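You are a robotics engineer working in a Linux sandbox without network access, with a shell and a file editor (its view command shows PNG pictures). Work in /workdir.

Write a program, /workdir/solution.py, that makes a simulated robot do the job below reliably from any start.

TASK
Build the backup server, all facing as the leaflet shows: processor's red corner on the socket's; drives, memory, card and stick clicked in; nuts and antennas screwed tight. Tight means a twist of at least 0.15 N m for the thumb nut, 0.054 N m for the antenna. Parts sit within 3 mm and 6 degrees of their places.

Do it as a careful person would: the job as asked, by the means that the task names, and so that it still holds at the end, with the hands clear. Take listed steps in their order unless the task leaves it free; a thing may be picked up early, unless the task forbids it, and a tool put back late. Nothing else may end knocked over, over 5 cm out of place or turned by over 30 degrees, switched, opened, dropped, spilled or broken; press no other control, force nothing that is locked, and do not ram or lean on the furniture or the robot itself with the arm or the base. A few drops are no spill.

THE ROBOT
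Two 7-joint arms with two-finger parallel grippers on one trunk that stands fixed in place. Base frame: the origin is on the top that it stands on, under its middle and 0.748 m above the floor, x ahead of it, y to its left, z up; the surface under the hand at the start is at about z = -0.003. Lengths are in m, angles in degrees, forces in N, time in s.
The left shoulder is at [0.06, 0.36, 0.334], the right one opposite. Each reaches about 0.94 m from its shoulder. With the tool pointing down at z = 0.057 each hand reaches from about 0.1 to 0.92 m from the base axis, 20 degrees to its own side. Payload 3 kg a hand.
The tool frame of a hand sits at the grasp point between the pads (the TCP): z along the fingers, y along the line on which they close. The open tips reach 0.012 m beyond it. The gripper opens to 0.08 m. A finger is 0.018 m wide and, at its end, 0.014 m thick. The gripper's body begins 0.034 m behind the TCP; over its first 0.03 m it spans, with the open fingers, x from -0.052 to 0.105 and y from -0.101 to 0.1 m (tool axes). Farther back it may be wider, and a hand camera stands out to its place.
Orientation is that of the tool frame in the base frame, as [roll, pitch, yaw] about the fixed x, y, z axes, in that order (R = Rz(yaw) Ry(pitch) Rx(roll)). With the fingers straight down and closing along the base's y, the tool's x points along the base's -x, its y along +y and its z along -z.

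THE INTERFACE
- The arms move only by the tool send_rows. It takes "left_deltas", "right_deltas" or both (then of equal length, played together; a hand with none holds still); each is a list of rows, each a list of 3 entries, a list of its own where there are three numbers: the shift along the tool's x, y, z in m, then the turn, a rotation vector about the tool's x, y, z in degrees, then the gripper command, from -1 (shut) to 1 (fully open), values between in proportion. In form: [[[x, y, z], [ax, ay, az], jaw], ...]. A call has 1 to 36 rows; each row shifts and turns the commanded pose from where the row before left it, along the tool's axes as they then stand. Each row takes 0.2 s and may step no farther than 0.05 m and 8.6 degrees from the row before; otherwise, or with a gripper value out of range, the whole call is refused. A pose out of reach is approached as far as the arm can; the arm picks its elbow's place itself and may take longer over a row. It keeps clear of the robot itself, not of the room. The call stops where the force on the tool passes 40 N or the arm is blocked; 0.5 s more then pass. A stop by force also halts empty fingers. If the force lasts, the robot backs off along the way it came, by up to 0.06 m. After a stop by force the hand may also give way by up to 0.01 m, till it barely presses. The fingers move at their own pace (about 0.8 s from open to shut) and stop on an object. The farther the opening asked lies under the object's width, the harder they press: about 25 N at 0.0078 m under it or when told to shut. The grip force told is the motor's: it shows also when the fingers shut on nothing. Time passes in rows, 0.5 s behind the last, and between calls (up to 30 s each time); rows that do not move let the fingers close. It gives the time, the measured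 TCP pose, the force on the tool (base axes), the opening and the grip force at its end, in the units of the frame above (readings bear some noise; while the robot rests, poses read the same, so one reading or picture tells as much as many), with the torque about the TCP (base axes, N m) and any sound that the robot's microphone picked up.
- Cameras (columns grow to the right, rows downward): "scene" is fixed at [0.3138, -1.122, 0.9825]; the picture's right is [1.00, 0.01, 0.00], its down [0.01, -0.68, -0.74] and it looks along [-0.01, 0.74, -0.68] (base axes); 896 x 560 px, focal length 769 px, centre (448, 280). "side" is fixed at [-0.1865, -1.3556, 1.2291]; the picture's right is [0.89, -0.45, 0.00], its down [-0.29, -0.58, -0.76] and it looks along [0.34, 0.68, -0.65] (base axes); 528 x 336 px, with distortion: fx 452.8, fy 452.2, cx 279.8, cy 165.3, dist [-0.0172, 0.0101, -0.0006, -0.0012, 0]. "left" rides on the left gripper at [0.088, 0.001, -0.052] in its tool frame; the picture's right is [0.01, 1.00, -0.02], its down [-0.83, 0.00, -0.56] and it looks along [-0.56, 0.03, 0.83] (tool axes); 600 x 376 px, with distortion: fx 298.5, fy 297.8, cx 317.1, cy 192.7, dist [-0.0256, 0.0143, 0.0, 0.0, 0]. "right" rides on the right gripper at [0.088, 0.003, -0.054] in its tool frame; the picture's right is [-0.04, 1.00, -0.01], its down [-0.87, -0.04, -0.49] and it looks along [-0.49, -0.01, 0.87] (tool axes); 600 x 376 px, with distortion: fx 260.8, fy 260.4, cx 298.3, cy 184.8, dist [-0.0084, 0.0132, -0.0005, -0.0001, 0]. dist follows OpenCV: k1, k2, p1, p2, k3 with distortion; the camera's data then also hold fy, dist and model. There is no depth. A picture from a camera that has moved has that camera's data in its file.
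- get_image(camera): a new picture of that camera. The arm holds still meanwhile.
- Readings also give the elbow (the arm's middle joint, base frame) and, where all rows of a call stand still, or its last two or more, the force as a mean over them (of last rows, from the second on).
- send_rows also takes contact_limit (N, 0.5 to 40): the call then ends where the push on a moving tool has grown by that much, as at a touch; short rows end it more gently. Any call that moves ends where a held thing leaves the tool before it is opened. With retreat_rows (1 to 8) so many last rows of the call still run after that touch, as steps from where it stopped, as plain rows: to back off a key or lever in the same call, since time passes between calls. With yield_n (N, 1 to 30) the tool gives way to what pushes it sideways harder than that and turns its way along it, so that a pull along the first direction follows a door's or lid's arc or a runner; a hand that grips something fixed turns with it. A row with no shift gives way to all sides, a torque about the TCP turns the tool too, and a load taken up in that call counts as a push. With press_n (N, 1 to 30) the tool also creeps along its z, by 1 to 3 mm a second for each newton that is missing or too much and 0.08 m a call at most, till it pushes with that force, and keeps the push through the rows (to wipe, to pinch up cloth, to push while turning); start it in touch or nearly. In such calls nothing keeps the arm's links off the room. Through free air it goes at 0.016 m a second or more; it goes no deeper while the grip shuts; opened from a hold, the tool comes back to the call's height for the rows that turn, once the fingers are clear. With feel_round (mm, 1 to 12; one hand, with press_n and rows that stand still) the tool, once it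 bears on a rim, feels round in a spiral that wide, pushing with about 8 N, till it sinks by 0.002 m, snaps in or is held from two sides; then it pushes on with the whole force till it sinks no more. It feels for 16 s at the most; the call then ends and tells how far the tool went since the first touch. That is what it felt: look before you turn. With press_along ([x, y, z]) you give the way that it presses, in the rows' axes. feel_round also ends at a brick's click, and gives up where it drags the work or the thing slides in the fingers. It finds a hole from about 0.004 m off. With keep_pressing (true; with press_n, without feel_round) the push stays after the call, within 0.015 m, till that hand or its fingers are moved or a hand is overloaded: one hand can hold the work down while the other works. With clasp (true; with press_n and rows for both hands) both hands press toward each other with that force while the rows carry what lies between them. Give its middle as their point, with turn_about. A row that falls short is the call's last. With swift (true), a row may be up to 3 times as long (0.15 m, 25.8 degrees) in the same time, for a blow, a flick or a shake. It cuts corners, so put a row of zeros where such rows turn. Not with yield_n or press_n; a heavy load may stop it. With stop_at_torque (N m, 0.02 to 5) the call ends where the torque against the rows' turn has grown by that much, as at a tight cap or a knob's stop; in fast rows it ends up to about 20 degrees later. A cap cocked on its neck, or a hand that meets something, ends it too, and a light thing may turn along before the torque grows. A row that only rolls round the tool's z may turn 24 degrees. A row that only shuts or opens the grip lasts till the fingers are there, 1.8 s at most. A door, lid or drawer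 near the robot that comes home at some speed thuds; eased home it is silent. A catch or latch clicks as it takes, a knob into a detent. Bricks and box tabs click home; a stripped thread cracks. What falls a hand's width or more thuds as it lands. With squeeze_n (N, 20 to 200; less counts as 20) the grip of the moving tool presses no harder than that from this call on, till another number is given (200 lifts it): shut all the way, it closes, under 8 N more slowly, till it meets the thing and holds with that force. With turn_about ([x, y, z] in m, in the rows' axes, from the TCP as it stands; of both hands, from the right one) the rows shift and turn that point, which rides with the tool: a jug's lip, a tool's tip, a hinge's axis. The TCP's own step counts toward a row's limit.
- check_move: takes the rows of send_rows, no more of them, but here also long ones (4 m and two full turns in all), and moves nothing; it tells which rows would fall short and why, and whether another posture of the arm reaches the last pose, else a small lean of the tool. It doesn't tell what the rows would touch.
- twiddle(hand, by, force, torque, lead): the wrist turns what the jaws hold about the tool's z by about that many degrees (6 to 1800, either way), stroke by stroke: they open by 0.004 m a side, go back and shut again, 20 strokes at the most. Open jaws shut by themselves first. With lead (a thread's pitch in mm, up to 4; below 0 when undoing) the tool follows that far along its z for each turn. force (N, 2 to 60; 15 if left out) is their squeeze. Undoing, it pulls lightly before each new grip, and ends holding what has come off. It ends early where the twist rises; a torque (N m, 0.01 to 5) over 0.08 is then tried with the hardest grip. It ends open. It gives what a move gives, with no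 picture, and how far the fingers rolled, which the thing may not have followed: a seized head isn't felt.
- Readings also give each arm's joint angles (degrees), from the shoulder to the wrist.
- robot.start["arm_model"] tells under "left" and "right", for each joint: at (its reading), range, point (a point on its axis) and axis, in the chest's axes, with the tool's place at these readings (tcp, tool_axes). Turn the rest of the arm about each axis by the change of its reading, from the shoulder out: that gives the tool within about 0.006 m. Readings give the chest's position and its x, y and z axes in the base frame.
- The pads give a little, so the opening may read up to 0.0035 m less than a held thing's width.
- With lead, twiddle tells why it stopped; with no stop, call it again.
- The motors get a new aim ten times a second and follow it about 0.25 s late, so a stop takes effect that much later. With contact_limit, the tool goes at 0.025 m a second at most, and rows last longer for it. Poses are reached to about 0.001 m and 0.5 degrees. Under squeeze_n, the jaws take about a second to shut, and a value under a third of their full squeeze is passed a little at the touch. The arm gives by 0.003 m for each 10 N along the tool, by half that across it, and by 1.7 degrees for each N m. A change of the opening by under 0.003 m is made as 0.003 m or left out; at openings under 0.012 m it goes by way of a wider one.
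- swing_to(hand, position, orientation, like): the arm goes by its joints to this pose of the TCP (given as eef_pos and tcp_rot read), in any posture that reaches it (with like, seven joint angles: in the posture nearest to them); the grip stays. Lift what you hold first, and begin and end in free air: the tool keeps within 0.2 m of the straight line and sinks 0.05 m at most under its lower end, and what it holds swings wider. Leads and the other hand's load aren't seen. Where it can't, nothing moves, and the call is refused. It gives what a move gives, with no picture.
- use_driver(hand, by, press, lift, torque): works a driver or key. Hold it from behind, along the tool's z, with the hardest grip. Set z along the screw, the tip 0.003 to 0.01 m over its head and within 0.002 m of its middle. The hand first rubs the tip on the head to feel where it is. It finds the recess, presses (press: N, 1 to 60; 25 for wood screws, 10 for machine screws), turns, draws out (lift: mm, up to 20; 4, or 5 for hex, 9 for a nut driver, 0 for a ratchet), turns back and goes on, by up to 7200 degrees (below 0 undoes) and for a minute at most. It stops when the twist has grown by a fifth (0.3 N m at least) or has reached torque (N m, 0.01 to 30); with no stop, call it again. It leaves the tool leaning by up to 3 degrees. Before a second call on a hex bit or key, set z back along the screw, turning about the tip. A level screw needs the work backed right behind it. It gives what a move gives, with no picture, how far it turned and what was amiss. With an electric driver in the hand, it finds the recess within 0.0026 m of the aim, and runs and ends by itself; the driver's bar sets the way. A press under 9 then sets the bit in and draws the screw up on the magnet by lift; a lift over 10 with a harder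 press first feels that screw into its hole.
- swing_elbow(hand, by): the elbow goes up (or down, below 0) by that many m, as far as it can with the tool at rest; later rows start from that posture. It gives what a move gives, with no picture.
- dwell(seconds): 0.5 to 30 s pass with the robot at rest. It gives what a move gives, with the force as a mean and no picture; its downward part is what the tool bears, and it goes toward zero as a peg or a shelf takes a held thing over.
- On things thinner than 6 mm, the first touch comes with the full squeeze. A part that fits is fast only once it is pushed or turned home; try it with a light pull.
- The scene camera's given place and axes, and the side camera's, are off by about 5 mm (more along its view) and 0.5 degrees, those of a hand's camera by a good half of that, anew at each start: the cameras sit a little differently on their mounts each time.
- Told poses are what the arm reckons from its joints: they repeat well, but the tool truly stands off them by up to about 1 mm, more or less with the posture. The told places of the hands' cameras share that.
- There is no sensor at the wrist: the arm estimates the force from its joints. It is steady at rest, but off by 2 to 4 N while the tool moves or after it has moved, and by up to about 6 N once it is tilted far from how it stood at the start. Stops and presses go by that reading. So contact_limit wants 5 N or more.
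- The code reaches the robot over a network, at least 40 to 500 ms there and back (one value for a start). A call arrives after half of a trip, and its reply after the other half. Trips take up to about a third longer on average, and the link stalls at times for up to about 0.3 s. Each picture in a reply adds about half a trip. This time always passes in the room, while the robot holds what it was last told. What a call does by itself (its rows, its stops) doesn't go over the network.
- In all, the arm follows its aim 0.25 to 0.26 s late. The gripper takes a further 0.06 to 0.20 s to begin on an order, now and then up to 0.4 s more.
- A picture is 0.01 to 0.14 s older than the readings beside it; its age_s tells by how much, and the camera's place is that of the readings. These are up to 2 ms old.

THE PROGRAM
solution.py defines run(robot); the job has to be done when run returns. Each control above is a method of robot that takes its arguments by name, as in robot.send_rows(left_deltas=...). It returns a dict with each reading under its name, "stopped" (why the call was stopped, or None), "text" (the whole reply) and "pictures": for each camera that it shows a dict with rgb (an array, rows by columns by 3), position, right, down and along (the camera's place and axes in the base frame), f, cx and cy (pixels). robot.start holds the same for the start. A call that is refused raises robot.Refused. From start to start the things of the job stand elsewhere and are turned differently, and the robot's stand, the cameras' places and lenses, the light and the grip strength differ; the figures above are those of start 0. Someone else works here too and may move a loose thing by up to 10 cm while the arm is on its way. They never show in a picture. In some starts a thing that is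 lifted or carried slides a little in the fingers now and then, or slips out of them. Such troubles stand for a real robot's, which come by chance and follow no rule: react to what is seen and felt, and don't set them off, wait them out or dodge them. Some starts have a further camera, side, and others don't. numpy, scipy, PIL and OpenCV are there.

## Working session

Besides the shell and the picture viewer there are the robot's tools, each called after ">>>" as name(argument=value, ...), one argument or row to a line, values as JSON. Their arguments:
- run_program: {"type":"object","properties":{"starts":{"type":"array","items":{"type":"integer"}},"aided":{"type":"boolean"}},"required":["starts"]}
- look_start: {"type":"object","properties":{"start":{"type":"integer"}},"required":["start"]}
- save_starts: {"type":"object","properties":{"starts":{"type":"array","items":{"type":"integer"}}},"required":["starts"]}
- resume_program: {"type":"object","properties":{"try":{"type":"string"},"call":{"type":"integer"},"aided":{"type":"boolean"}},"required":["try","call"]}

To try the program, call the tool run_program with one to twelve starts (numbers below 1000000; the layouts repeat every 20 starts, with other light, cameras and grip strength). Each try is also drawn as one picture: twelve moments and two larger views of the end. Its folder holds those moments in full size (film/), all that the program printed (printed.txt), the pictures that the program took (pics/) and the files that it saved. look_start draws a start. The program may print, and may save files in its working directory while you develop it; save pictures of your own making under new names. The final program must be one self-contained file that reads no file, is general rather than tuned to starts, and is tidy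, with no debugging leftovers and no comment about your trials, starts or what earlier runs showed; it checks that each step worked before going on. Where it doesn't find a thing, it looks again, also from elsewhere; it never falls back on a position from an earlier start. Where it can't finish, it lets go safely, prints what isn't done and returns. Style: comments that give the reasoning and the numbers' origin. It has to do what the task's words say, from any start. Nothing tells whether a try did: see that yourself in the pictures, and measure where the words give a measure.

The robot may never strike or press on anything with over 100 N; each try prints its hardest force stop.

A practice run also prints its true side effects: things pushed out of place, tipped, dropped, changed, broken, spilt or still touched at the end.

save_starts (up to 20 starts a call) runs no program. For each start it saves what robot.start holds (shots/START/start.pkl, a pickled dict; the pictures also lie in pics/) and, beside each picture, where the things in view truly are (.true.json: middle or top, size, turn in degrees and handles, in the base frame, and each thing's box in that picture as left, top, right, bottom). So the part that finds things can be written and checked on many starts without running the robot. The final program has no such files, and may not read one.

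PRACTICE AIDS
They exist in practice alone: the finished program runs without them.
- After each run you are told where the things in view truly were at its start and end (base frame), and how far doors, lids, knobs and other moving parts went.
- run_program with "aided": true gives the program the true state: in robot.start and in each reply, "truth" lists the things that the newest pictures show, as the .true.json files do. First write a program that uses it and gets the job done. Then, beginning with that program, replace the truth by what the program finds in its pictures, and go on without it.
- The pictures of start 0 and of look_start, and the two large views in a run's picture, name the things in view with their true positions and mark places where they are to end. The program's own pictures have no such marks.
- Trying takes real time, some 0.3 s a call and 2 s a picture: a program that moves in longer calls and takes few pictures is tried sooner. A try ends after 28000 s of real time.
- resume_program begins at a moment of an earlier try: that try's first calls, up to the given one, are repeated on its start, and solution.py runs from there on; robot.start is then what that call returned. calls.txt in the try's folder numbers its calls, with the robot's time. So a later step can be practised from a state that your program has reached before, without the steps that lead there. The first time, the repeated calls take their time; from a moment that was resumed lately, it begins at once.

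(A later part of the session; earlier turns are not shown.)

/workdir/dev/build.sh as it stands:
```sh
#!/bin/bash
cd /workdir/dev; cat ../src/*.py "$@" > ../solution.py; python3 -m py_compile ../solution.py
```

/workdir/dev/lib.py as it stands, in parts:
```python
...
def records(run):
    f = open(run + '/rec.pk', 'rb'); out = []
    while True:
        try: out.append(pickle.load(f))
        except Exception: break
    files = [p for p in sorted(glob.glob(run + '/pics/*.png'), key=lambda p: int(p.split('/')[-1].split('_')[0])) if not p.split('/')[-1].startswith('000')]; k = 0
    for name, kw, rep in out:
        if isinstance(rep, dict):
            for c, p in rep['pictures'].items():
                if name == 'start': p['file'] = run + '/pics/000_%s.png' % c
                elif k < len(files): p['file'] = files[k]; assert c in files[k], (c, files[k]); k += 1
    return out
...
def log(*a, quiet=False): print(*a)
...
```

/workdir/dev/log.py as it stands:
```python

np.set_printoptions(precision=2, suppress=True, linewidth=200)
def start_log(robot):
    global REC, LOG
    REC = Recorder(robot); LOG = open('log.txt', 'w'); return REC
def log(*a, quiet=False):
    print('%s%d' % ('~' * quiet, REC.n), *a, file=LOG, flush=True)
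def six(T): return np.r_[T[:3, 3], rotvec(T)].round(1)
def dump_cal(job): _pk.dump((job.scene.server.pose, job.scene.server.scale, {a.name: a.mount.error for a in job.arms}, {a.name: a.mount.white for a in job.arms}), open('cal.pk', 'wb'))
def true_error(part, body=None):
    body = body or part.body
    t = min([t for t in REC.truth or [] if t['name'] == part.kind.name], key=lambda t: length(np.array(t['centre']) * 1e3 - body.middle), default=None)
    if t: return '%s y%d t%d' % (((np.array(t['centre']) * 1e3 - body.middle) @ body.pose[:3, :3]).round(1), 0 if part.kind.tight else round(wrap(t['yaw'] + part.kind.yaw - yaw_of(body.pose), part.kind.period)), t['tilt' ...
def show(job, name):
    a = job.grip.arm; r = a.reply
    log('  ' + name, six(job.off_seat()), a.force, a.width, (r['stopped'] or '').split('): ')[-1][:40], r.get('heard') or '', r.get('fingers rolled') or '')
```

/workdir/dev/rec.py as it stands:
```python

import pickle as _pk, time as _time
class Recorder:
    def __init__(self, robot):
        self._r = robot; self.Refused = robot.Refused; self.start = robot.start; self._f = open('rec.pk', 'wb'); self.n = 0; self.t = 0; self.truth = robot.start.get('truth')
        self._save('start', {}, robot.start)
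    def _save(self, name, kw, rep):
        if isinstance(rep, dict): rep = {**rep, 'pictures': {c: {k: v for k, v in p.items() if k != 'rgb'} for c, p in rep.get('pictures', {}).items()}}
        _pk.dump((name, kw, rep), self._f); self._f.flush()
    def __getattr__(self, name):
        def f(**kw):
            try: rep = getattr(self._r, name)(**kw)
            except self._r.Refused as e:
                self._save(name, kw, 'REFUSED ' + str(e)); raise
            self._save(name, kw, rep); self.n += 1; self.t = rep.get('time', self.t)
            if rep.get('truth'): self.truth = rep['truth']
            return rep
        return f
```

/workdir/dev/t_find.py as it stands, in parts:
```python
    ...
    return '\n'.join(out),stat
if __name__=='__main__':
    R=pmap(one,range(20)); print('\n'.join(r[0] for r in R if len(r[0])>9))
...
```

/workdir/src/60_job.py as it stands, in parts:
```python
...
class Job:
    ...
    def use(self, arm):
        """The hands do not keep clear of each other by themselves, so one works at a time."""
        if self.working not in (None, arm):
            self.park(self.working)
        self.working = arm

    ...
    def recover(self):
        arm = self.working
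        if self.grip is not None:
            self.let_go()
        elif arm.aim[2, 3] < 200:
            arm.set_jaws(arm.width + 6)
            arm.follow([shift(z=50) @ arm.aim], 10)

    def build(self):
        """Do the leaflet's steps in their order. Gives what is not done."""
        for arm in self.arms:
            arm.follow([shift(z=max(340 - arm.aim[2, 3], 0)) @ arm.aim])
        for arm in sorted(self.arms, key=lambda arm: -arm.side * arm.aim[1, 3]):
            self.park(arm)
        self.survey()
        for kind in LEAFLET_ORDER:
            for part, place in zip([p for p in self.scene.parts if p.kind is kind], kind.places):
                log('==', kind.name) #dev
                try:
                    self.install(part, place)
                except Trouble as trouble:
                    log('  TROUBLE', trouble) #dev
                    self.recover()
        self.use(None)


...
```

>>> run_program(
  starts=[21,24,33],
  aided=true,
)

```text
start 21: the program crashed; ended at 115 s after 97 calls; force stops 0; side effects: none; picture: runs/014_start21/film.png
truly, at the start (base frame, m): backup server middle [0.399, -0.067, 0.041], turned 92.0 degrees; coin cell middle [0.252, 0.221, 0.018], turned -16.0 degrees; processor middle [0.296, 0.174, 0.019], turned 174.0 degrees; heat sink middle [0.367, 0.308, 0.022], turned -94.0 degrees; cooling fan middle [0.459, 0.302, 0.013], turned -94.0 degrees; hard drive middle [0.229, -0.301, 0.059], turned 1.0 degrees; hard drive middle [0.281, -0.301, 0.059], turned 1.0 degrees; hard drive middle [0.354, -0.3, 0.059], turned 175.0 degrees; hard drive middle [0.4, -0.277, 0.059], turned 6.0 degrees; memory module middle [0.222, 0.318, 0.024], turned 85.0 degrees; memory module middle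 [0.278, 0.335, 0.024], turned 86.0 degrees; network card middle [0.234, -0.43, 0.032], turned -179.0 degrees; boot stick middle [0.321, -0.437, 0.034], turned 101.0 degrees; thumb nut middle [0.436, 0.178, 0.016], turned 83.0 degrees; antenna middle [0.456, -0.333, 0.059], turned 55.0 degrees; thumb nut middle [0.429, 0.135, 0.016], turned 164.0 degrees
truly, at the end (base frame, m): backup server middle [0.399, -0.067, 0.041], turned 92.0 degrees; coin cell middle [0.252, 0.221, 0.018], turned -16.0 degrees; processor middle [0.296, 0.174, 0.019], turned 174.0 degrees; heat sink middle [0.367, 0.308, 0.022], turned -94.0 degrees; cooling fan middle [0.459, 0.302, 0.013], turned -94.0 degrees; hard drive middle [0.229, -0.301, 0.059], turned 1.0 degrees; hard drive middle [0.281, -0.301, 0.059], turned 1.0 degrees; hard drive middle [0.354, -0.3, 0.059], turned 175.0 degrees; hard drive middle [0.4, -0.277, 0.059], turned 6.0 degrees; memory module middle [0.222, 0.318, 0.024], turned 85.0 degrees; memory module middle [0.278, 0.335, 0.024], turned 86.0 degrees; network card middle [0.234, -0.43, 0.032], turned -179.0 degrees; boot stick middle [0.321, -0.437, 0.034], turned 101.0 degrees; thumb nut middle [0.436, 0.178, 0.016], turned 83.0 degrees; antenna middle [0.456, -0.333, 0.059], turned 55.0 degrees; thumb nut middle [0.429, 0.135, 0.016], turned 164.0 degrees
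Traceback (most recent call last):
  File "solution.py", line 1370, in run
    Job(robot).build()
    ~~~~~~~~~~~~~~~~^^
  File "solution.py", line 1356, in build
    self.survey()
    ~~~~~~~~~~~^^
  File "solution.py", line 1085, in survey
    scene.find_missing(views, WORK_AREA)
    ~~~~~~~~~~~~~~~~~~^^^^^^^^^^^^^^^^^^
  File "solution.py", line 784, in find_missing
    log('  found', kind.name, round(merit, 2), part.body and (np.array(body.note), true_error(part)), quiet=merit > .45) #dev
    ~~~^^^^^^^^^^^^^^^^^^^^^^^^^^^^^^^^^^^^^^^^^^^^^^^^^^^^^^^^^^^^^^^^^^^^^^^^^^^^^^^^^^^^^^^^^^^^^^^^^^^^^^^^^^^^^^^^^
  File "solution.py", line 1395, in log
    print('%s%d' % ('~' * quiet, REC.n), *a, file=LOG, flush=True)
                    ~~~~^~~~~~~
TypeError: can't multiply sequence by non-int of type 'numpy.bool'

start 24: the program crashed; ended at 124 s after 97 calls; force stops 0; side effects: none; picture: runs/014_start24/film.png
truly, at the start (base frame, m): backup server middle [0.305, -0.003, 0.037], turned -120.0 degrees; processor middle [0.295, 0.237, 0.018], turned 8.0 degrees; heat sink middle [0.353, 0.362, 0.02], turned -89.0 degrees; cooling fan middle [0.437, 0.364, 0.013], turned -89.0 degrees; hard drive middle [0.243, -0.258, 0.054], turned 0.0 degrees; hard drive middle [0.289, -0.258, 0.054], turned 0.0 degrees; hard drive middle [0.319, -0.263, 0.054], turned -3.0 degrees; hard drive middle [0.361, -0.263, 0.054], turned 14.0 degrees; memory module middle [0.243, 0.353, 0.022], turned 85.0 degrees; memory module middle [0.302, 0.366, 0.022], turned 98.0 degrees; network card middle [0.247, -0.374, 0.029], turned -180.0 degrees; boot stick middle [0.32, -0.383, 0.031], turned 80.0 degrees; thumb nut middle [0.342, 0.243, 0.015], turned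 17.0 degrees; antenna middle [0.448, -0.286, 0.054], turned -17.0 degrees; thumb nut middle [0.451, 0.231, 0.015], turned -147.0 degrees; antenna middle [0.453, -0.349, 0.054], turned -180.0 degrees
truly, at the end (base frame, m): backup server middle [0.305, -0.003, 0.037], turned -120.0 degrees; coin cell middle [0.234, 0.271, 0.016], turned -179.0 degrees; processor middle [0.295, 0.237, 0.018], turned 8.0 degrees; heat sink middle [0.353, 0.362, 0.02], turned -89.0 degrees; cooling fan middle [0.437, 0.364, 0.013], turned -89.0 degrees; hard drive middle [0.243, -0.258, 0.054], turned 0.0 degrees; hard drive middle [0.289, -0.258, 0.054], turned 0.0 degrees; hard drive middle [0.319, -0.263, 0.054], turned -3.0 degrees; hard drive middle [0.361, -0.263, 0.054], turned 14.0 degrees; memory module middle [0.243, 0.353, 0.022], turned 85.0 degrees; memory module middle [0.302, 0.366, 0.022], turned 98.0 degrees; network card middle [0.247, -0.374, 0.029], turned -180.0 degrees; boot stick middle [0.32, -0.383, 0.031], turned 80.0 degrees; thumb nut middle [0.342, 0.243, 0.015], turned 17.0 degrees; antenna middle [0.448, -0.286, 0.054], turned -17.0 degrees; thumb nut middle [0.451, 0.231, 0.015], turned -147.0 degrees
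Traceback (most recent call last):
  File "solution.py", line 1370, in run
    Job(robot).build()
    ~~~~~~~~~~~~~~~~^^
  File "solution.py", line 1356, in build
    self.survey()
    ~~~~~~~~~~~^^
  File "solution.py", line 1085, in survey
    scene.find_missing(views, WORK_AREA)
    ~~~~~~~~~~~~~~~~~~^^^^^^^^^^^^^^^^^^
  File "solution.py", line 784, in find_missing
    log('  found', kind.name, round(merit, 2), part.body and (np.array(body.note), true_error(part)), quiet=merit > .45) #dev
    ~~~^^^^^^^^^^^^^^^^^^^^^^^^^^^^^^^^^^^^^^^^^^^^^^^^^^^^^^^^^^^^^^^^^^^^^^^^^^^^^^^^^^^^^^^^^^^^^^^^^^^^^^^^^^^^^^^^^
  File "solution.py", line 1395, in log
    print('%s%d' % ('~' * quiet, REC.n), *a, file=LOG, flush=True)
                    ~~~~^~~~~~~
TypeError: can't multiply sequence by non-int of type 'numpy.bool'

start 33: the program crashed; ended at 109 s after 97 calls; force stops 0; side effects: none; picture: runs/014_start33/film.png
truly, at the start (base frame, m): backup server middle [0.317, -0.136, 0.04], turned -148.0 degrees; coin cell middle [0.207, 0.142, 0.017], turned -2.0 degrees; processor middle [0.295, 0.099, 0.019], turned -168.0 degrees; heat sink middle [0.332, 0.247, 0.021], turned -80.0 degrees; cooling fan middle [0.422, 0.264, 0.013], turned -80.0 degrees; hard drive middle [0.288, -0.38, 0.058], turned 7.0 degrees; hard drive middle [0.339, -0.374, 0.058], turned 7.0 degrees; hard drive middle [0.389, -0.368, 0.058], turned 7.0 degrees; hard drive middle [0.457, -0.358, 0.058], turned 7.0 degrees; memory module middle [0.208, 0.231, 0.023], turned 100.0 degrees; memory module middle [0.232, 0.239, 0.023], turned 90.0 degrees; network card middle [0.305, -0.506, 0.031], turned -173.0 degrees; boot stick middle [0.364, -0.519, 0.033], turned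 -70.0 degrees; thumb nut middle [0.422, 0.093, 0.015], turned 9.0 degrees; antenna middle [0.518, -0.364, 0.058], turned -173.0 degrees; thumb nut middle [0.463, 0.15, 0.015], turned -8.0 degrees
truly, at the end (base frame, m): backup server middle [0.317, -0.136, 0.04], turned -148.0 degrees; coin cell middle [0.207, 0.142, 0.017], turned -2.0 degrees; processor middle [0.295, 0.099, 0.019], turned -168.0 degrees; heat sink middle [0.332, 0.247, 0.021], turned -80.0 degrees; cooling fan middle [0.422, 0.264, 0.013], turned -80.0 degrees; hard drive middle [0.288, -0.38, 0.058], turned 7.0 degrees; hard drive middle [0.339, -0.374, 0.058], turned 7.0 degrees; hard drive middle [0.389, -0.368, 0.058], turned 7.0 degrees; hard drive middle [0.457, -0.358, 0.058], turned 7.0 degrees; memory module middle [0.208, 0.231, 0.023], turned 100.0 degrees; memory module middle [0.232, 0.239, 0.023], turned 90.0 degrees; boot stick middle [0.364, -0.519, 0.033], turned -70.0 degrees; thumb nut middle [0.422, 0.093, 0.015], turned 9.0 degrees; antenna middle [0.518, -0.364, 0.058], turned -173.0 degrees; thumb nut middle [0.463, 0.15, 0.015], turned -8.0 degrees; antenna middle [0.528, -0.455, 0.058], turned -174.0 degrees
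Traceback (most recent call last):
  File "solution.py", line 1370, in run
    Job(robot).build()
    ~~~~~~~~~~~~~~~~^^
  File "solution.py", line 1356, in build
    self.survey()
    ~~~~~~~~~~~^^
  File "solution.py", line 1085, in survey
    scene.find_missing(views, WORK_AREA)
    ~~~~~~~~~~~~~~~~~~^^^^^^^^^^^^^^^^^^
  File "solution.py", line 784, in find_missing
    log('  found', kind.name, round(merit, 2), part.body and (np.array(body.note), true_error(part)), quiet=merit > .45) #dev
    ~~~^^^^^^^^^^^^^^^^^^^^^^^^^^^^^^^^^^^^^^^^^^^^^^^^^^^^^^^^^^^^^^^^^^^^^^^^^^^^^^^^^^^^^^^^^^^^^^^^^^^^^^^^^^^^^^^^^
  File "solution.py", line 1395, in log
    print('%s%d' % ('~' * quiet, REC.n), *a, file=LOG, flush=True)
                    ~~~~^~~~~~~
TypeError: can't multiply sequence by non-int of type 'numpy.bool'
```

```bash
cd /workdir && sed -i "s/'~' \* quiet/'~' * bool(quiet)/" dev/log.py && python3 - <<'E'
p='/workdir/src/60_job.py'; s=open(p).read()
s=s.replace('''                    self.recover()
        self.use(None)''','''                    self.recover()
                except Exception: log(__import__('traceback').format_exc()[-500:]); self.recover() #dev
        self.use(None)''')
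open(p,'w').write(s)
E
cat > dev/replay.py <<'E'
# usage: exec this, then G, job = replay(run, upto, source=None)
exec(open('/workdir/dev/lib.py').read())
class End(BaseException): pass
class Replay:
    class Refused(Exception): pass
    def __init__(self, run, upto):
        self.R = records(run); self.i = 0; self.upto = upto; self.start = self.rep(self.R[0][2])
    def rep(self, r):
        if isinstance(r, str): raise self.Refused(r)
        return {**r, 'pictures': {c: {**p, 'rgb': cv2.imread(p['file'])[:, :, ::-1]} for c, p in r['pictures'].items() if os.path.exists(p.get('file', ''))}}
    def __getattr__(self, name):
        def f(**kw):
            self.i += 1
            if self.i >= len(self.R) or self.i > self.upto or self.R[self.i][0] != name: raise End(self.i, name)
            return self.rep(self.R[self.i][2])
        return f
def replay(run, upto=10**9, source=None):
    os.makedirs('/tmp/rp', exist_ok=True); os.chdir('/tmp/rp'); G = {'__name__': '__main__'}; exec(compile(open(source or run + '/solution.py').read(), source or run + '/solution.py', 'exec'), G)
    try: G['run'](Replay(run, upto))
    except End as e:
        tb = e.__traceback__; frames = {}
        while tb: frames[tb.tb_frame.f_code.co_name] = dict(tb.tb_frame.f_locals); tb = tb.tb_next
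        print('ended at', e.args, list(frames)); return G, frames
E
dev/build.sh rec.py log.py; cd dev; cat > t.py <<'E'
exec(open('replay.py').read())
replay('/workdir/runs/014_start33',source='/workdir/solution.py'); print(open('/tmp/rp/log.txt').read())
E
time python3 t.py
```

```text
ended at (98, 'check_move') ['replay', 'run', 'build', 'install', 'take', 'choose', 'reaches', 'f']
97 server [ 317.1 -136.    -1.4   -0.    -0.  -147.9] 1.0252293048552086 19 leaflet [ 562.  -104.6   -4.2    0.     0.     8.3]
~97   found cooling fan 0.66 (array([0.58, 0.66]), '[0.6 0.3 0. ] y0 t0')
~97   found heat sink 0.71 (array([0.39, 0.71]), '[-0.  -0.3 -0.9] y0 t0')
~97   found memory module 0.57 (array([0.81, 0.57]), '[ 0.2 -0.2 -1.4] y0 t0')
~97   found memory module 0.52 (array([0.78, 0.52]), '[ 0.4 -0.5 -0.7] y0 t0')
~97   found hard drive 0.58 (array([0.65, 0.58]), '[ 0.2 -0.1 -1. ] y0 t0')
~97   found hard drive 0.53 (array([0.85, 0.53]), '[ 0.2 -0.5 -0.4] y1 t0')
~97   found hard drive 0.51 (array([0.79, 0.51]), '[ 0.5  0.2 -0.6] y1 t0')
~97   found hard drive 0.48 (array([0.89, 0.48]), '[ 0.3 -0.6 -0.8] y0 t0')
97   found network card 0.41 (array([0.42, 0.41]), '[-0.8  0.4  0.2] y0 t1')
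~97   found boot stick 0.48 (array([0.67, 0.48]), '[ 0.7  0.  -0.3] y-3 t0')
~97   found antenna 0.64 (array([0.69, 0.64]), '[ 0.5 -0.   1.1] y0 t0')
~97   found antenna 0.59 (array([0.63, 0.59]), '[-10.1  91.5   8.3] y0 t0')
~97   found processor 0.51 (array([0.62, 0.51]), '[-0.9  0.1  1.1] y0 t0')
~97   found thumb nut 0.62 (array([0.63, 0.62]), '[ 0.2  0.4 -0.2] y0 t0')
~97   found thumb nut 0.6 (array([0.59, 0.6 ]), '[ 0.4  0.2 -0.5] y0 t0')
~97   found coin cell 0.54 (array([0.42, 0.54]), '[ 0.9  0.1 -0.2] y1 t0')
97 == processor
97   option (21, np.float64(21.4)) left w 38 lean 0 0 strain 0 0 twist -75 -49

real	0m56.932s
user	0m54.512s
sys	0m2.404s
```

>>> run_program(
  starts=[21,24,33],
  aided=true,
)

```text
start 21: the program ran to its end; ended at 1091 s after 539 calls; force stops 1, the hardest at 93 N; side effects: none; picture: runs/015_start21/film.png
truly, at the start (base frame, m): backup server middle [0.399, -0.067, 0.041], turned 92.0 degrees; coin cell middle [0.252, 0.221, 0.018], turned -16.0 degrees; processor middle [0.296, 0.174, 0.019], turned 174.0 degrees; heat sink middle [0.367, 0.308, 0.022], turned -94.0 degrees; cooling fan middle [0.459, 0.302, 0.013], turned -94.0 degrees; hard drive middle [0.229, -0.301, 0.059], turned 1.0 degrees; hard drive middle [0.281, -0.301, 0.059], turned 1.0 degrees; hard drive middle [0.354, -0.3, 0.059], turned 175.0 degrees; hard drive middle [0.4, -0.277, 0.059], turned 6.0 degrees; memory module middle [0.222, 0.318, 0.024], turned 85.0 degrees; memory module middle [0.278, 0.335, 0.024], turned 86.0 degrees; network card middle [0.234, -0.43, 0.032], turned -179.0 degrees; boot stick middle [0.321, -0.437, 0.034], turned 101.0 degrees; thumb nut middle [0.436, 0.178, 0.016], turned 83.0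 degrees; antenna middle [0.456, -0.333, 0.059], turned 55.0 degrees; thumb nut middle [0.429, 0.135, 0.016], turned 164.0 degrees
truly, at the end (base frame, m): backup server middle [0.398, -0.068, 0.041], turned 92.0 degrees; coin cell middle [0.451, -0.079, 0.031], turned -87.0 degrees; processor middle [0.438, -0.152, 0.026], turned 92.0 degrees; heat sink middle [0.439, -0.151, 0.043], turned -88.0 degrees; cooling fan middle [0.439, -0.152, 0.066], turned -88.0 degrees; hard drive middle [0.229, -0.301, 0.059], turned 1.0 degrees; hard drive middle [0.4, -0.004, 0.072], turned 92.0 degrees; hard drive middle [0.399, 0.025, 0.072], turned 92.0 degrees; hard drive middle [0.401, -0.033, 0.072], turned 92.0 degrees; memory module middle [0.346, -0.155, 0.038], turned -88.0 degrees; memory module middle [0.377, -0.154, 0.038], turned 92.0 degrees; network card middle [0.357, -0.08, 0.046], turned 92.0 degrees; boot stick middle [0.464, 0.013, 0.047], turned -88.0 degrees; thumb nut middle [0.44, -0.189, 0.077], turned 63.0 degrees; antenna middle [0.327, -0.033, 0.082], turned -77.0 degrees; thumb nut middle [0.472, 0.17, 0.016], turned 166.0 degrees

start 24: the program crashed; ended at 295 s after 182 calls; force stops 0; side effects: the hand isn't clear of server memory0; picture: runs/015_start24/film.png
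truly, at the start (base frame, m): backup server middle [0.305, -0.003, 0.037], turned -120.0 degrees; processor middle [0.295, 0.237, 0.018], turned 8.0 degrees; heat sink middle [0.353, 0.362, 0.02], turned -89.0 degrees; cooling fan middle [0.437, 0.364, 0.013], turned -89.0 degrees; hard drive middle [0.243, -0.258, 0.054], turned 0.0 degrees; hard drive middle [0.289, -0.258, 0.054], turned 0.0 degrees; hard drive middle [0.319, -0.263, 0.054], turned -3.0 degrees; hard drive middle [0.361, -0.263, 0.054], turned 14.0 degrees; memory module middle [0.243, 0.353, 0.022], turned 85.0 degrees; memory module middle [0.302, 0.366, 0.022], turned 98.0 degrees; network card middle [0.247, -0.374, 0.029], turned -180.0 degrees; boot stick middle [0.32, -0.383, 0.031], turned 80.0 degrees; thumb nut middle [0.342, 0.243, 0.015], turned 17.0 degrees; antenna middle [0.448, -0.286, 0.054], turned -17.0 degrees; thumb nut middle [0.451, 0.231, 0.015], turned -147.0 degrees; antenna middle [0.453, -0.349, 0.054], turned -180.0 degrees
truly, at the end (base frame, m): backup server middle [0.305, -0.003, 0.037], turned -120.0 degrees; coin cell middle [0.234, 0.271, 0.016], turned -179.0 degrees; processor middle [0.315, 0.08, 0.024], turned -120.0 degrees; heat sink middle [0.353, 0.362, 0.02], turned -89.0 degrees; cooling fan middle [0.437, 0.364, 0.013], turned -89.0 degrees; hard drive middle [0.243, -0.258, 0.054], turned 0.0 degrees; hard drive middle [0.289, -0.258, 0.054], turned 0.0 degrees; hard drive middle [0.319, -0.263, 0.054], turned -3.0 degrees; hard drive middle [0.361, -0.263, 0.054], turned 14.0 degrees; memory module middle [0.365, 0.052, 0.038], turned 60.0 degrees; memory module middle [0.387, 0.038, 0.034], turned 60.0 degrees; network card middle [0.247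, -0.374, 0.029], turned -180.0 degrees; boot stick middle [0.32, -0.383, 0.031], turned 80.0 degrees; thumb nut middle [0.342, 0.243, 0.015], turned 17.0 degrees; antenna middle [0.448, -0.286, 0.054], turned -17.0 degrees; thumb nut middle [0.451, 0.231, 0.015], turned -147.0 degrees
Traceback (most recent call last):
  File "solution.py", line 1361, in build
    self.install(part, place)
    ~~~~~~~~~~~~^^^^^^^^^^^^^
  File "solution.py", line 1333, in install
    self.click()
    ~~~~~~~~~~^^
  File "solution.py", line 1294, in click
    raise Trouble('it did not click')
<run_path>.Trouble: it did not click

During handling of the above exception, another exception occurred:

Traceback (most recent call last):
  File "solution.py", line 1371, in run
    Job(robot).build()
    ~~~~~~~~~~~~~~~~^^
  File "solution.py", line 1364, in build
    self.recover()
    ~~~~~~~~~~~~^^
  File "solution.py", line 1345, in recover
    self.let_go()
    ~~~~~~~~~~~^^
  File "solution.py", line 1312, in let_go
    arm.move([shift(z=grip.part.body.corners[:, 2].max() + 22 - arm.aim[2, 3]) @ arm.aim], 8)
    ~~~~~~~~^^^^^^^^^^^^^^^^^^^^^^^^^^^^^^^^^^^^^^^^^^^^^^^^^^^^^^^^^^^^^^^^^^^^^^^^^^^^^^^^^
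  File "solution.py", line 884, in move
    raise Trouble(stopped or 'the hand fell short')
<run_path>.Trouble: the hand fell short

start 33: the program ran to its end; ended at 718 s after 469 calls; force stops 1, the hardest at 40 N; side effects: none; picture: runs/015_start33/film.png
truly, at the start (base frame, m): backup server middle [0.317, -0.136, 0.04], turned -148.0 degrees; coin cell middle [0.207, 0.142, 0.017], turned -2.0 degrees; processor middle [0.295, 0.099, 0.019], turned -168.0 degrees; heat sink middle [0.332, 0.247, 0.021], turned -80.0 degrees; cooling fan middle [0.422, 0.264, 0.013], turned -80.0 degrees; hard drive middle [0.288, -0.38, 0.058], turned 7.0 degrees; hard drive middle [0.339, -0.374, 0.058], turned 7.0 degrees; hard drive middle [0.389, -0.368, 0.058], turned 7.0 degrees; hard drive middle [0.457, -0.358, 0.058], turned 7.0 degrees; memory module middle [0.208, 0.231, 0.023], turned 100.0 degrees; memory module middle [0.232, 0.239, 0.023], turned 90.0 degrees; network card middle [0.305, -0.506, 0.031], turned -173.0 degrees; boot stick middle [0.364, -0.519, 0.033], turned -70.0 degrees; thumb nut middle [0.422, 0.093, 0.015], turned 9.0 degrees; antenna middle [0.518, -0.364, 0.058], turned -173.0 degrees; thumb nut middle [0.463, 0.15, 0.015], turned -8.0 degrees
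truly, at the end (base frame, m): backup server middle [0.316, -0.135, 0.04], turned -147.0 degrees; coin cell middle [0.299, -0.085, 0.03], turned 33.0 degrees; processor middle [0.367, -0.058, 0.025], turned -148.0 degrees; heat sink middle [0.11, 0.028, 0.013], turned -59.0 degrees; cooling fan middle [0.369, -0.058, 0.063], turned -147.0 degrees; hard drive middle [0.289, -0.38, 0.058], turned 7.0 degrees; hard drive middle [0.34, -0.374, 0.058], turned 7.0 degrees; hard drive middle [0.236, -0.181, 0.071], turned -147.0 degrees; hard drive middle [0.284, -0.15, 0.071], turned -147.0 degrees; memory module middle [0.401, -0.11, 0.037], turned 33.0 degrees; memory module middle [0.417, -0.136, 0.036], turned 33.0 degrees; network card middle [0.347, -0.164, 0.044], turned -148.0 degrees; boot stick middle [0.351, -0.305, 0.009], turned -19.0 degrees; thumb nut middle [0.422, 0.093, 0.015], turned 9.0 degrees; antenna middle [0.322, -0.214, 0.084], turned -119.0 degrees; thumb nut middle [0.463, 0.15, 0.015], turned -8.0 degrees
```

```bash
cd /workdir && cat > dev/lg.sh <<'E'
#!/bin/bash
grep -v '^~' /workdir/runs/$1/log.txt | sed -e 's/np.float64//g' -e 's/  */ /g' -e 's/\[ /[/g' -e 's/ \]/]/g' -e 's/-0\. /0 /g' -e 's/\. / /g' -e 's/\.\]/]/g' -e 's/\b0\././g' -e 's/the force on the tool changed by as much/contact/' -e 's/it sank and bears again, or is held from/sank/' -e 's/ y0 t0//' -e 's/ lean 0 0 strain 0 0//' -e 's/the twist at the wrist rose to the torqu/tight/'
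E
chmod +x dev/lg.sh; dev/lg.sh 015_start21; echo; dev/lg.sh 015_start24 | tail -30
```

```text
97 server [399.8 -67.4 -1.5 0 0 91.7] 1.0322160559156908 17 leaflet [520.5 -63.4 4.6 0 0 .6]
97 == processor
100 option (28, (23.2)) right w 39 twist 63 18
108 located 2 [-.5 .1 -.2 .3 .1 .2] .64 [.7 0 .4] [1.21, .0, .0, -.0]
111 pre [.7 0 .4]
113 width 37.400000000000006 38.6 44.1 [-.5 .7 .6]
116 held [.8 0 .4 -.1 -.2 .2] .64 true [1.2 .1 1] 37.400000000000006
116 server 1 [-1.1 .3 -.1 0 0 -.1] .62
118 enter [.3 -.3 2.9 -.4 -.1 -.1] [.9 1.4 1.5] 37.400000000000006 contact 
119 FEEL [.4 -.8 2.1 -.1 -1.3 .3] [-1.6 1.1 1.7] 37.400000000000006 the force on the tool passed its limit a 
119 TROUBLE it does not enter its seat
121 == memory module
121 option (25, (28.2)) right w 70 lean 1 0 strain 0 0 twist 54 -79
131 located 2 [-.2 -1.5 -.7 -1 0 -.2] .81 [.1 1.1 1] y-1 t0 
134 pre [.1 1.1 1] y-1 t0
136 width 70.0 70.2 44.1 [-1.2 -.5 1.4]
139 held [.2 .7 .8 2.3 -.1 0] .77 true [-.4 -.6 .5] y0 t1 70.0
139 server 1 [1 -.3 .2 0 0 .5] .63
141 enter [0 -.5 6.1 .1 0 .1] [-.5 -.4 1] 70.0 contact 
142 down [0 -.4 5.8 .1 0 .1] [-.8 -.7 1.2] 70.0 contact 
143 press 14 [.2 -.5 4.3 0 0 .1] [-5.8 -2.1 15.9] 70.0 
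144 press 22 [.2 -.3 .2 0 0 .2] [-7.3 -2.3 18.7] 70.0 snap 
146 TROUBLE the hand fell short
148 == memory module
148 option (49, (31.5)) right w 70 lean 20 20 strain 0 0 twist 53 98
156 located 2 [-.4 -1.3 -.1 .4 -.2 -.2] .71 [.9 1.5 .4] 
159 pre [.9 1.5 .4]
161 width 70.0 70.2 43.8 [.5 -.3 .1]
164 held [-.1 -.2 -.1 -.4 .1 -.3] .78 true [.8 .3 -.3] 70.0
164 server 1 [-.3 -.2 -.2 0 0 -.3] .73
166 enter [0 -.2 6.7 -.2 -.1 .1] [-.4 -1.4 1.3] 70.0 contact 
167 FEEL [-.3 -.3 5.4 .1 .8 1] [-.5 -1.4 1.1] 70.0 sank 
168 down [.1 0 5.3 0 .4 .6] [.3 -1.2 .7] 70.0 contact 
169 press 14 [.1 0 5 -.2 .1 .3] [-.7 -6.2 15.4] 70.0 
170 press 22 [.2 0 1.7 .2 0 .2] [.5 -6.1 18.2] 70.0 snap 
172 TROUBLE the hand fell short
174 == network card
176 option (124, (13.8)) left w 6 lean 20 20 strain 0 0 twist -148 97
177 option (129, (19.5)) left w 6 lean 10 10 strain -9 0 twist -148 99
178 option (137, (5.6)) left w 6 lean 30 30 strain 0 0 twist -149 94
179 option (186, (21.4)) left w 6 lean 0 0 strain -44 0 twist -147 103
182 option (187, (13.4)) right w 6 lean 60 60 strain 16 21 twist -79 71
190 located 2 [-.4 -.2 .4 -.1 0 .4] .71 [-.3 .7 0] y0 t1 [.22, .03]
193 pre [-.3 .7 0] y0 t1
195 width 5.5 5.7 43.5 [.2 -1.3 4.2]
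199 held [-.9 0 0 -.1 .2 -.1] .57 true [.4 .3 .2] 5.5
199 server 1 [-.1 -.2 .5 0 0 -0] .67
201 enter [.1 -.3 5.9 0 .1 .1] [.5 -2.8 1.4] 5.5 contact 
202 down [0 -.2 5.4 0 .1 .1] [.1 -2.8 -1.4] 5.5 contact 
203 press 14 [-.3 -.4 4.7 0 .1 .1] [-1 -5.9 13.6] 5.5 
204 press 22 [.1 -.5 .3 -.1 .3 .1] [-.3 -4 17.6] 5.5 snap 
206 TROUBLE the hand fell short
208 == coin cell
208 option (52, (35.5)) right w 3 lean 20 20 strain 0 0 twist -43 -75
216 located 2 [.4 -1.1 -.3 .1 0 4.6] .42 [-.1 .9 .8] y-4 t0 
219 pre [-.1 .9 .8] y-4 t0
221 width 2.2 3.3 43.8 [0 0 -.3]
224 held [0 0 0 0 0 0] .29 true [-.8 .9 -.2] y1 t0 2.2
224 server 1 [-.2 .3 0 0 0 .1] .56
226 enter [.1 -.2 2.8 0 -.2 -.1] [-.5 .8 -.4] 2.2 
227 down [.4 -.2 .5 .1 .2 .3] [-1.6 .7 3.9] 2.2 
236 server 2 [-.1 0 -.4 0 0 -.1] .64
236 seated [.2 -.7 .9 .2 .1 .3] .64 true [-.9 .9 1] y1 t0
236 == heat sink
236 option (25, (19.3)) right w 50 twist -24 18
244 located 2 [-.4 -1.4 -.5 -.3 0 -.1] .79 [.3 1.2 .4] 
247 pre [.3 1.2 .4]
249 width 49.5 49.5 44.2 [-.6 .8 .2]
252 held [.1 -.1 1 .1 -.1 0] .79 true [1 .9 .5] 49.5
252 server 1 [.1 0 -.1 0 0 0] .62
254 enter [.3 -.1 48.2 0 0 -.2] [-1.3 -.9 -.1] 49.5 
255 down [.5 -.2 0 0 0 .3] [-.6 .7 -.3] 49.5 
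264 server 2 [.1 0 -.2 0 0 0] .6
264 seated [0 .1 .8 .1 0 .6] .79 true [.3 1 .9]
264 == cooling fan
266 option (27, (49.5)) left w 52 lean 1 0 strain 0 0 twist -41 10
274 located 2 [0 .5 -.1 .9 -1 .1] .58 [.1 .1 -.4] 
277 pre [.1 .1 -.4]
279 width 50.6 51.6 43.9 [-.7 3.8 -.6]
282 held [-.1 .3 0 -.4 .6 -.2] .49 true [.5 0 -0] y0 t1 50.6
282 server 1 [.9 .7 .3 0 0 -.2] .5
284 enter [-.3 -.8 18.5 -.1 -.1 -.1] [.2 1.6 -1.2] 50.6 
285 down [-.1 -.2 -.2 0 -.2 -.1] [-.8 1.5 1.4] 50.6 
294 server 2 [.3 -.2 .1 0 0 .2] .61
294 seated [-.1 .1 -.2 .2 -.4 -.6] .54 true [-.9 .4 -.2] y-1 t0
294 == thumb nut
294 option (22, (12.6)) left w 23 twist 10 12
302 located 2 [-.3 0 0 0 -.2 91.2] .42 [.4 -.5 .5] 
305 pre [.4 -.5 .5]
307 width 21.6 22.7 43.7 [.8 1.5 1.1]
310 held [-.1 .2 .1 .3 .2 -0] .64 true [.2 .1 .5] 21.6
310 server 1 [0 .3 -.2 0 0 0] .66
312 enter [-.1 .2 7 -.1 -.2 .1] [-1.4 2.1 -.2] 21.6 
313 down [-.1 0 4.6 -.2 -.1 .1] [-.6 -1.1 -.3] 21.3 contact 
314 twiddle [-.3 -.3 1.7 0 -.7 179.5] [-.3 1.4 -.4] 34.8 1080.0
315 twiddle [0 -1 -.5 -.7 -.3 169] [-.1 1.4 -1.9] 32.800000000000004 910.0
316 twiddle [0 -.8 -.9 .3 -.3 -148.7] [-.6 2.6 .3] 33.2 tight 144.0
325 server 2 [-.1 .1 .5 0 0 -.2] .6
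325 seated [-.3 0 -.4 .4 .8 0] .61 true [.4 -.4 -1]
325 == thumb nut
325 option (21, (5.4)) left w 23 twist 15 8
333 located 2 [-.2 .5 .1 0 -.1 -.3] .41 [.3 .4 .4] 
336 pre [36.6 -41.5 .4]
338 width .0 22.7 33.9 [-.4 3 -.3]
338 TROUBLE the fingers did not close on it
340 == antenna
342 option (28, (11.7)) right w 9 twist 11 -4
350 located 2 [-.4 -.9 .1 -.2 0 83.6] .62 [-.2 .7 .4] 
353 pre [-.2 .7 .4]
355 width 8.4 9.3 43.6 [-.8 -.5 0]
358 held [.3 -.6 .5 -.3 -.1 -0] .46 true [-.1 .5 -.7] 8.4
358 server 1 [-1.3 -1.2 -.3 0 0 -.1] .75
360 enter [-.7 -.3 3.8 -.2 .1 .1] [-1.3 .7 1.1] 8.4 contact 
361 down [-.7 -.2 3.8 -.1 .2 0] [-1.1 .4 1.7] 8.4 contact 
362 twiddle [-.5 -1.1 1.2 -.2 -1.3 -131] [.1 .2 .6] 15.6 1030.0
363 twiddle [.3 -1.1 0 -.9 -.1 68.1] [.4 .7 -.3] 16.299999999999997 tight 209.0
372 server 2 [.3 .2 -.4 0 0 .2] .73
372 seated [.1 .1 -2 -.2 -.4 -.1] .43 true [-.6 .3 .8]
372 == antenna
372 option (18, (22.8)) right w 9 twist -9 -10
380 located 2 [-.9 -.2 -1.4 .2 .2 2] .49 [-121.1 374.1 22.1] 
383 pre [-121.1 374.1 22.1]
385 width 8.4 9.3 43.6 [-.1 .6 .1]
388 held [1.7 .7 .5 .5 -1.1 -0] .49 true [-72.3 -41.1 -21.6] 8.4
388 server 1 [-.3 -.3 .1 0 0 .1] .69
390 enter [.1 -.1 7 -.1 .3 -.1] [-1.6 -1.1 8.4] 8.4 
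391 down [-.3 .2 2.1 0 0 -.1] [-.9 -.8 .2] 8.4 contact 
392 twiddle [-.2 -.1 -.9 -.3 -.3 -131.6] [-.5 .9 .5] 15.6 1030.0
393 twiddle [-.4 -1 -1.1 -.4 .3 60.5] [.7 .3 1] 15.6 tight 209.0
402 server 2 [-.2 .2 .4 0 0 0] .75
402 seated [-.3 .2 -1.8 .1 0 -0] .53 true [-71.4 -40.4 .3]
402 == boot stick
402 option (63, (3.5)) right w 19 lean 10 10 strain 16 0 twist -20 92
410 located 2 [.2 .1 .5 .1 -.6 -1.2] .58 [1.1 .2 .2] 
413 pre [1.1 .2 .2]
415 width 17.6 18.6 43.8 [-.2 .7 -.3]
418 held [0 -.1 -.1 -.8 0 .1] .62 true [-.3 -1 .2] y0 t1 17.6
418 server 1 [-.4 .4 -.1 0 0 -.1] .72
420 enter [.4 -.7 8.4 0 .1 .3] [-1.4 -1.5 5.6] 17.6 
421 down [0 -.4 4.6 0 0 -.2] [.5 -1.1 1.5] 17.6 contact 
422 press 14 [-.1 0 4.5 0 -.2 -.3] [-2.2 -4.1 13.4] 17.6 
423 press 22 [-.4 .4 .1 0 0 -.3] [-3.5 -5.8 21] 17.6 snap 
425 TROUBLE the hand fell short
427 == hard drive
427 option (18, (21.9)) right w 72 twist -53 3
435 located 2 [-.2 .4 -.3 .2 0 -.1] .82 [.9 .1 .3] [.22, .03]
438 pre [.9 .1 .3]
440 width 72.2 72.3 44.0 [-.7 -.6 1.4]
443 held [-.7 .1 0 -.5 .3 .2] .74 true [.7 -.1 .2] 72.2
443 server 1 [.5 .2 -.4 0 0 .1] .6
445 enter [.2 0 35.1 0 -.1 -0] [-.3 .2 .5] 72.2 contact 
446 FEEL [.7 .4 1 .2 -.2 .1] [.2 .2 .8] 72.2 sank snap 
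447 down [0 0 1 .2 -.2 .1] [-1.4 -.6 4.2] 72.2 
456 server 2 [-.4 .2 .4 0 0 0] .66
456 seated [-.2 -.4 1.3 -.3 .2 .1] .76 true [1.3 -.6 .6]
456 == hard drive
458 option (31, (27.4)) left w 72 twist -63 4
469 located 2 [1.4 .7 .2 .4 -.2 .1] .6 [-.8 -.2 -.2] [.63, .22]
472 pre [-.8 -.2 -.2]
474 width 72.2 72.3 44.3 [-.2 2.5 -.4]
477 held [-.5 .6 -.3 .5 .2 -.1] .6 true [-.3 .1 -.7] 72.2
477 server 1 [1.1 .7 -.1 0 0 -0] .59
479 enter [.4 .1 31.2 .1 .1 .1] [.9 3.1 -1.2] 72.2 
480 down [.5 -.2 1.8 0 -.1 .2] [-.6 .9 -1.4] 72.2 contact snap 
489 server 2 [-.1 0 .1 0 0 0] .53
489 seated [.1 -.1 1.7 0 -.1 -.1] .59 true [.6 .3 .6]
489 == hard drive
489 option (27, (29.6)) left w 72 twist 105 2
497 located 2 [-.3 .2 .1 .3 .6 -179.7] .61 [.1 0 -.1] [.6, .22]
500 pre [.1 0 -.1]
502 width 72.2 72.3 44.4 [-.5 1.6 0]
505 held [.2 -.4 .1 .1 -.3 .1] .61 true [.2 -.5 -.4] y0 t1 72.2
505 server 1 [.1 0 -.1 0 0 -0] .53
507 enter [-.7 .2 31.2 .1 .3 -0] [-.7 .8 -.7] 72.2 
508 down [-.4 -.1 2.5 -.1 .1 -0] [-2.5 2 4.4] 72.2 
509 press 14 [-.2 0 1.5 -.1 .2 -0] [-6.5 5.4 12] 72.2 snap 
511 TROUBLE the hand fell short
513 == hard drive
513 option (25, (34.7)) left w 72 twist -59 -1
514 option (36, (53.9)) left w 72 lean 10 10 strain 0 0 twist -62 -4
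516 option (37, (34.4)) left w 72 lean 10 10 strain 0 0 twist -56 2
517 option (48, (46.2)) left w 72 lean 20 20 strain 0 0 twist -65 -8
527 no viewpoint
535 no viewpoint
535 ght)]
 ^^^^^^^^^^^^^^^^^^^^^^^^^^^^^^^^^^^^^^^^^^^^^^^^^^^^^^^^^^^^^^^^^^^^^^^^^^^^^^^^^^^^^^^^^^^^^^^^^^^^^^^^^^^^^^
 File "solution.py", line 670, in guesses
 weight = weight * cv2.erode(np.uint8(seen), np.ones((7, 7)))
 ~~~~~~~~~^^^^^^^^^^^^^^^^^^^^^^^^^^^^^^^^^
cv2.error: OpenCV(4.12.0) :-1: error: (-5:Bad argument) in function 'erode'
> Overload resolution failed:
> - src is not a numpy array, neither a scalar
> - Expected Ptr<cv::UMat> for argument 'src'



120 FEEL [.2 -.2 -.2 0 -.1 .5] [-.2 -1.3 -.3] 33.6 sank 
129 server 2 [-.2 0 -.4 0 0 -.1] .65
129 seated [0 .5 .3 -2.4 2.8 -.6] .66 true [-.2 .2 .6]
129 == memory module
129 option (30, (14.0)) right w 63 twist 72 54
137 located 2 [-.3 .3 -1 .4 -.2 -.3] .62 [.4 -.7 .4] 
140 pre [.4 -.7 .4]
142 width 63.3 63.5 43.9 [.7 -1.3 -.5]
145 held [0 -.2 .9 1.1 .1 0] .75 true [0 -.4 1] 63.3
145 server 1 [0 .1 .2 0 0 .2] .62
147 enter [.3 -.8 7.1 .1 -.1 .1] [.4 -1.3 .3] 63.3 contact 
148 FEEL [.4 -.5 3.5 -.4 -.1 .1] [1.5 -.1 -.2] 63.3 sank 
149 down [0 0 3.5 -.1 -.1 .1] [.3 -1.2 .1] 63.3 contact 
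150 press 14 [0 0 3.1 -.2 -.1 .2] [-2.6 -5.5 13.9] 63.3 
151 press 22 [-.1 0 -.9 -.2 -.3 .1] [-3.9 -7.9 23.2] 63.3 snap 
153 TROUBLE the hand fell short
155 == memory module
155 option (28, (20.0)) right w 63 twist 55 51
165 located 2 [-.4 .1 -1 .3 -.1 -.1] .77 [.2 .1 .2] 
168 pre [.2 .1 .2]
170 width 63.3 63.5 43.6 [.4 -1.7 -.3]
173 held [.2 -.7 -.9 .9 0 -.1] .73 true [.4 -1.3 -1.1] y0 t1 63.3
173 server 1 [-.2 .1 .2 0 0 -.1] .67
175 enter [.1 .3 7.1 0 0 .1] [0 -1.8 .5] 63.3 contact 
176 FEEL [.2 -1.6 3.4 .3 .4 -1] [-.1 -.3 .2] 63.3 sank 
177 down [.1 .1 3.4 .2 .4 -.8] [-.4 -.2 -.1] 63.3 contact 
178 press 14 [0 .3 3.4 .2 .3 -.6] [-2.8 -4.2 13.3] 63.3 
179 press 22 [.1 .2 3.3 .2 .4 -.5] [-3.9 -6.7 21.1] 63.3 
180 press 30 [.1 .1 2.4 .2 .5 -.5] [-5.6 -8.5 29.6] 63.3 
180 TROUBLE it did not click
```

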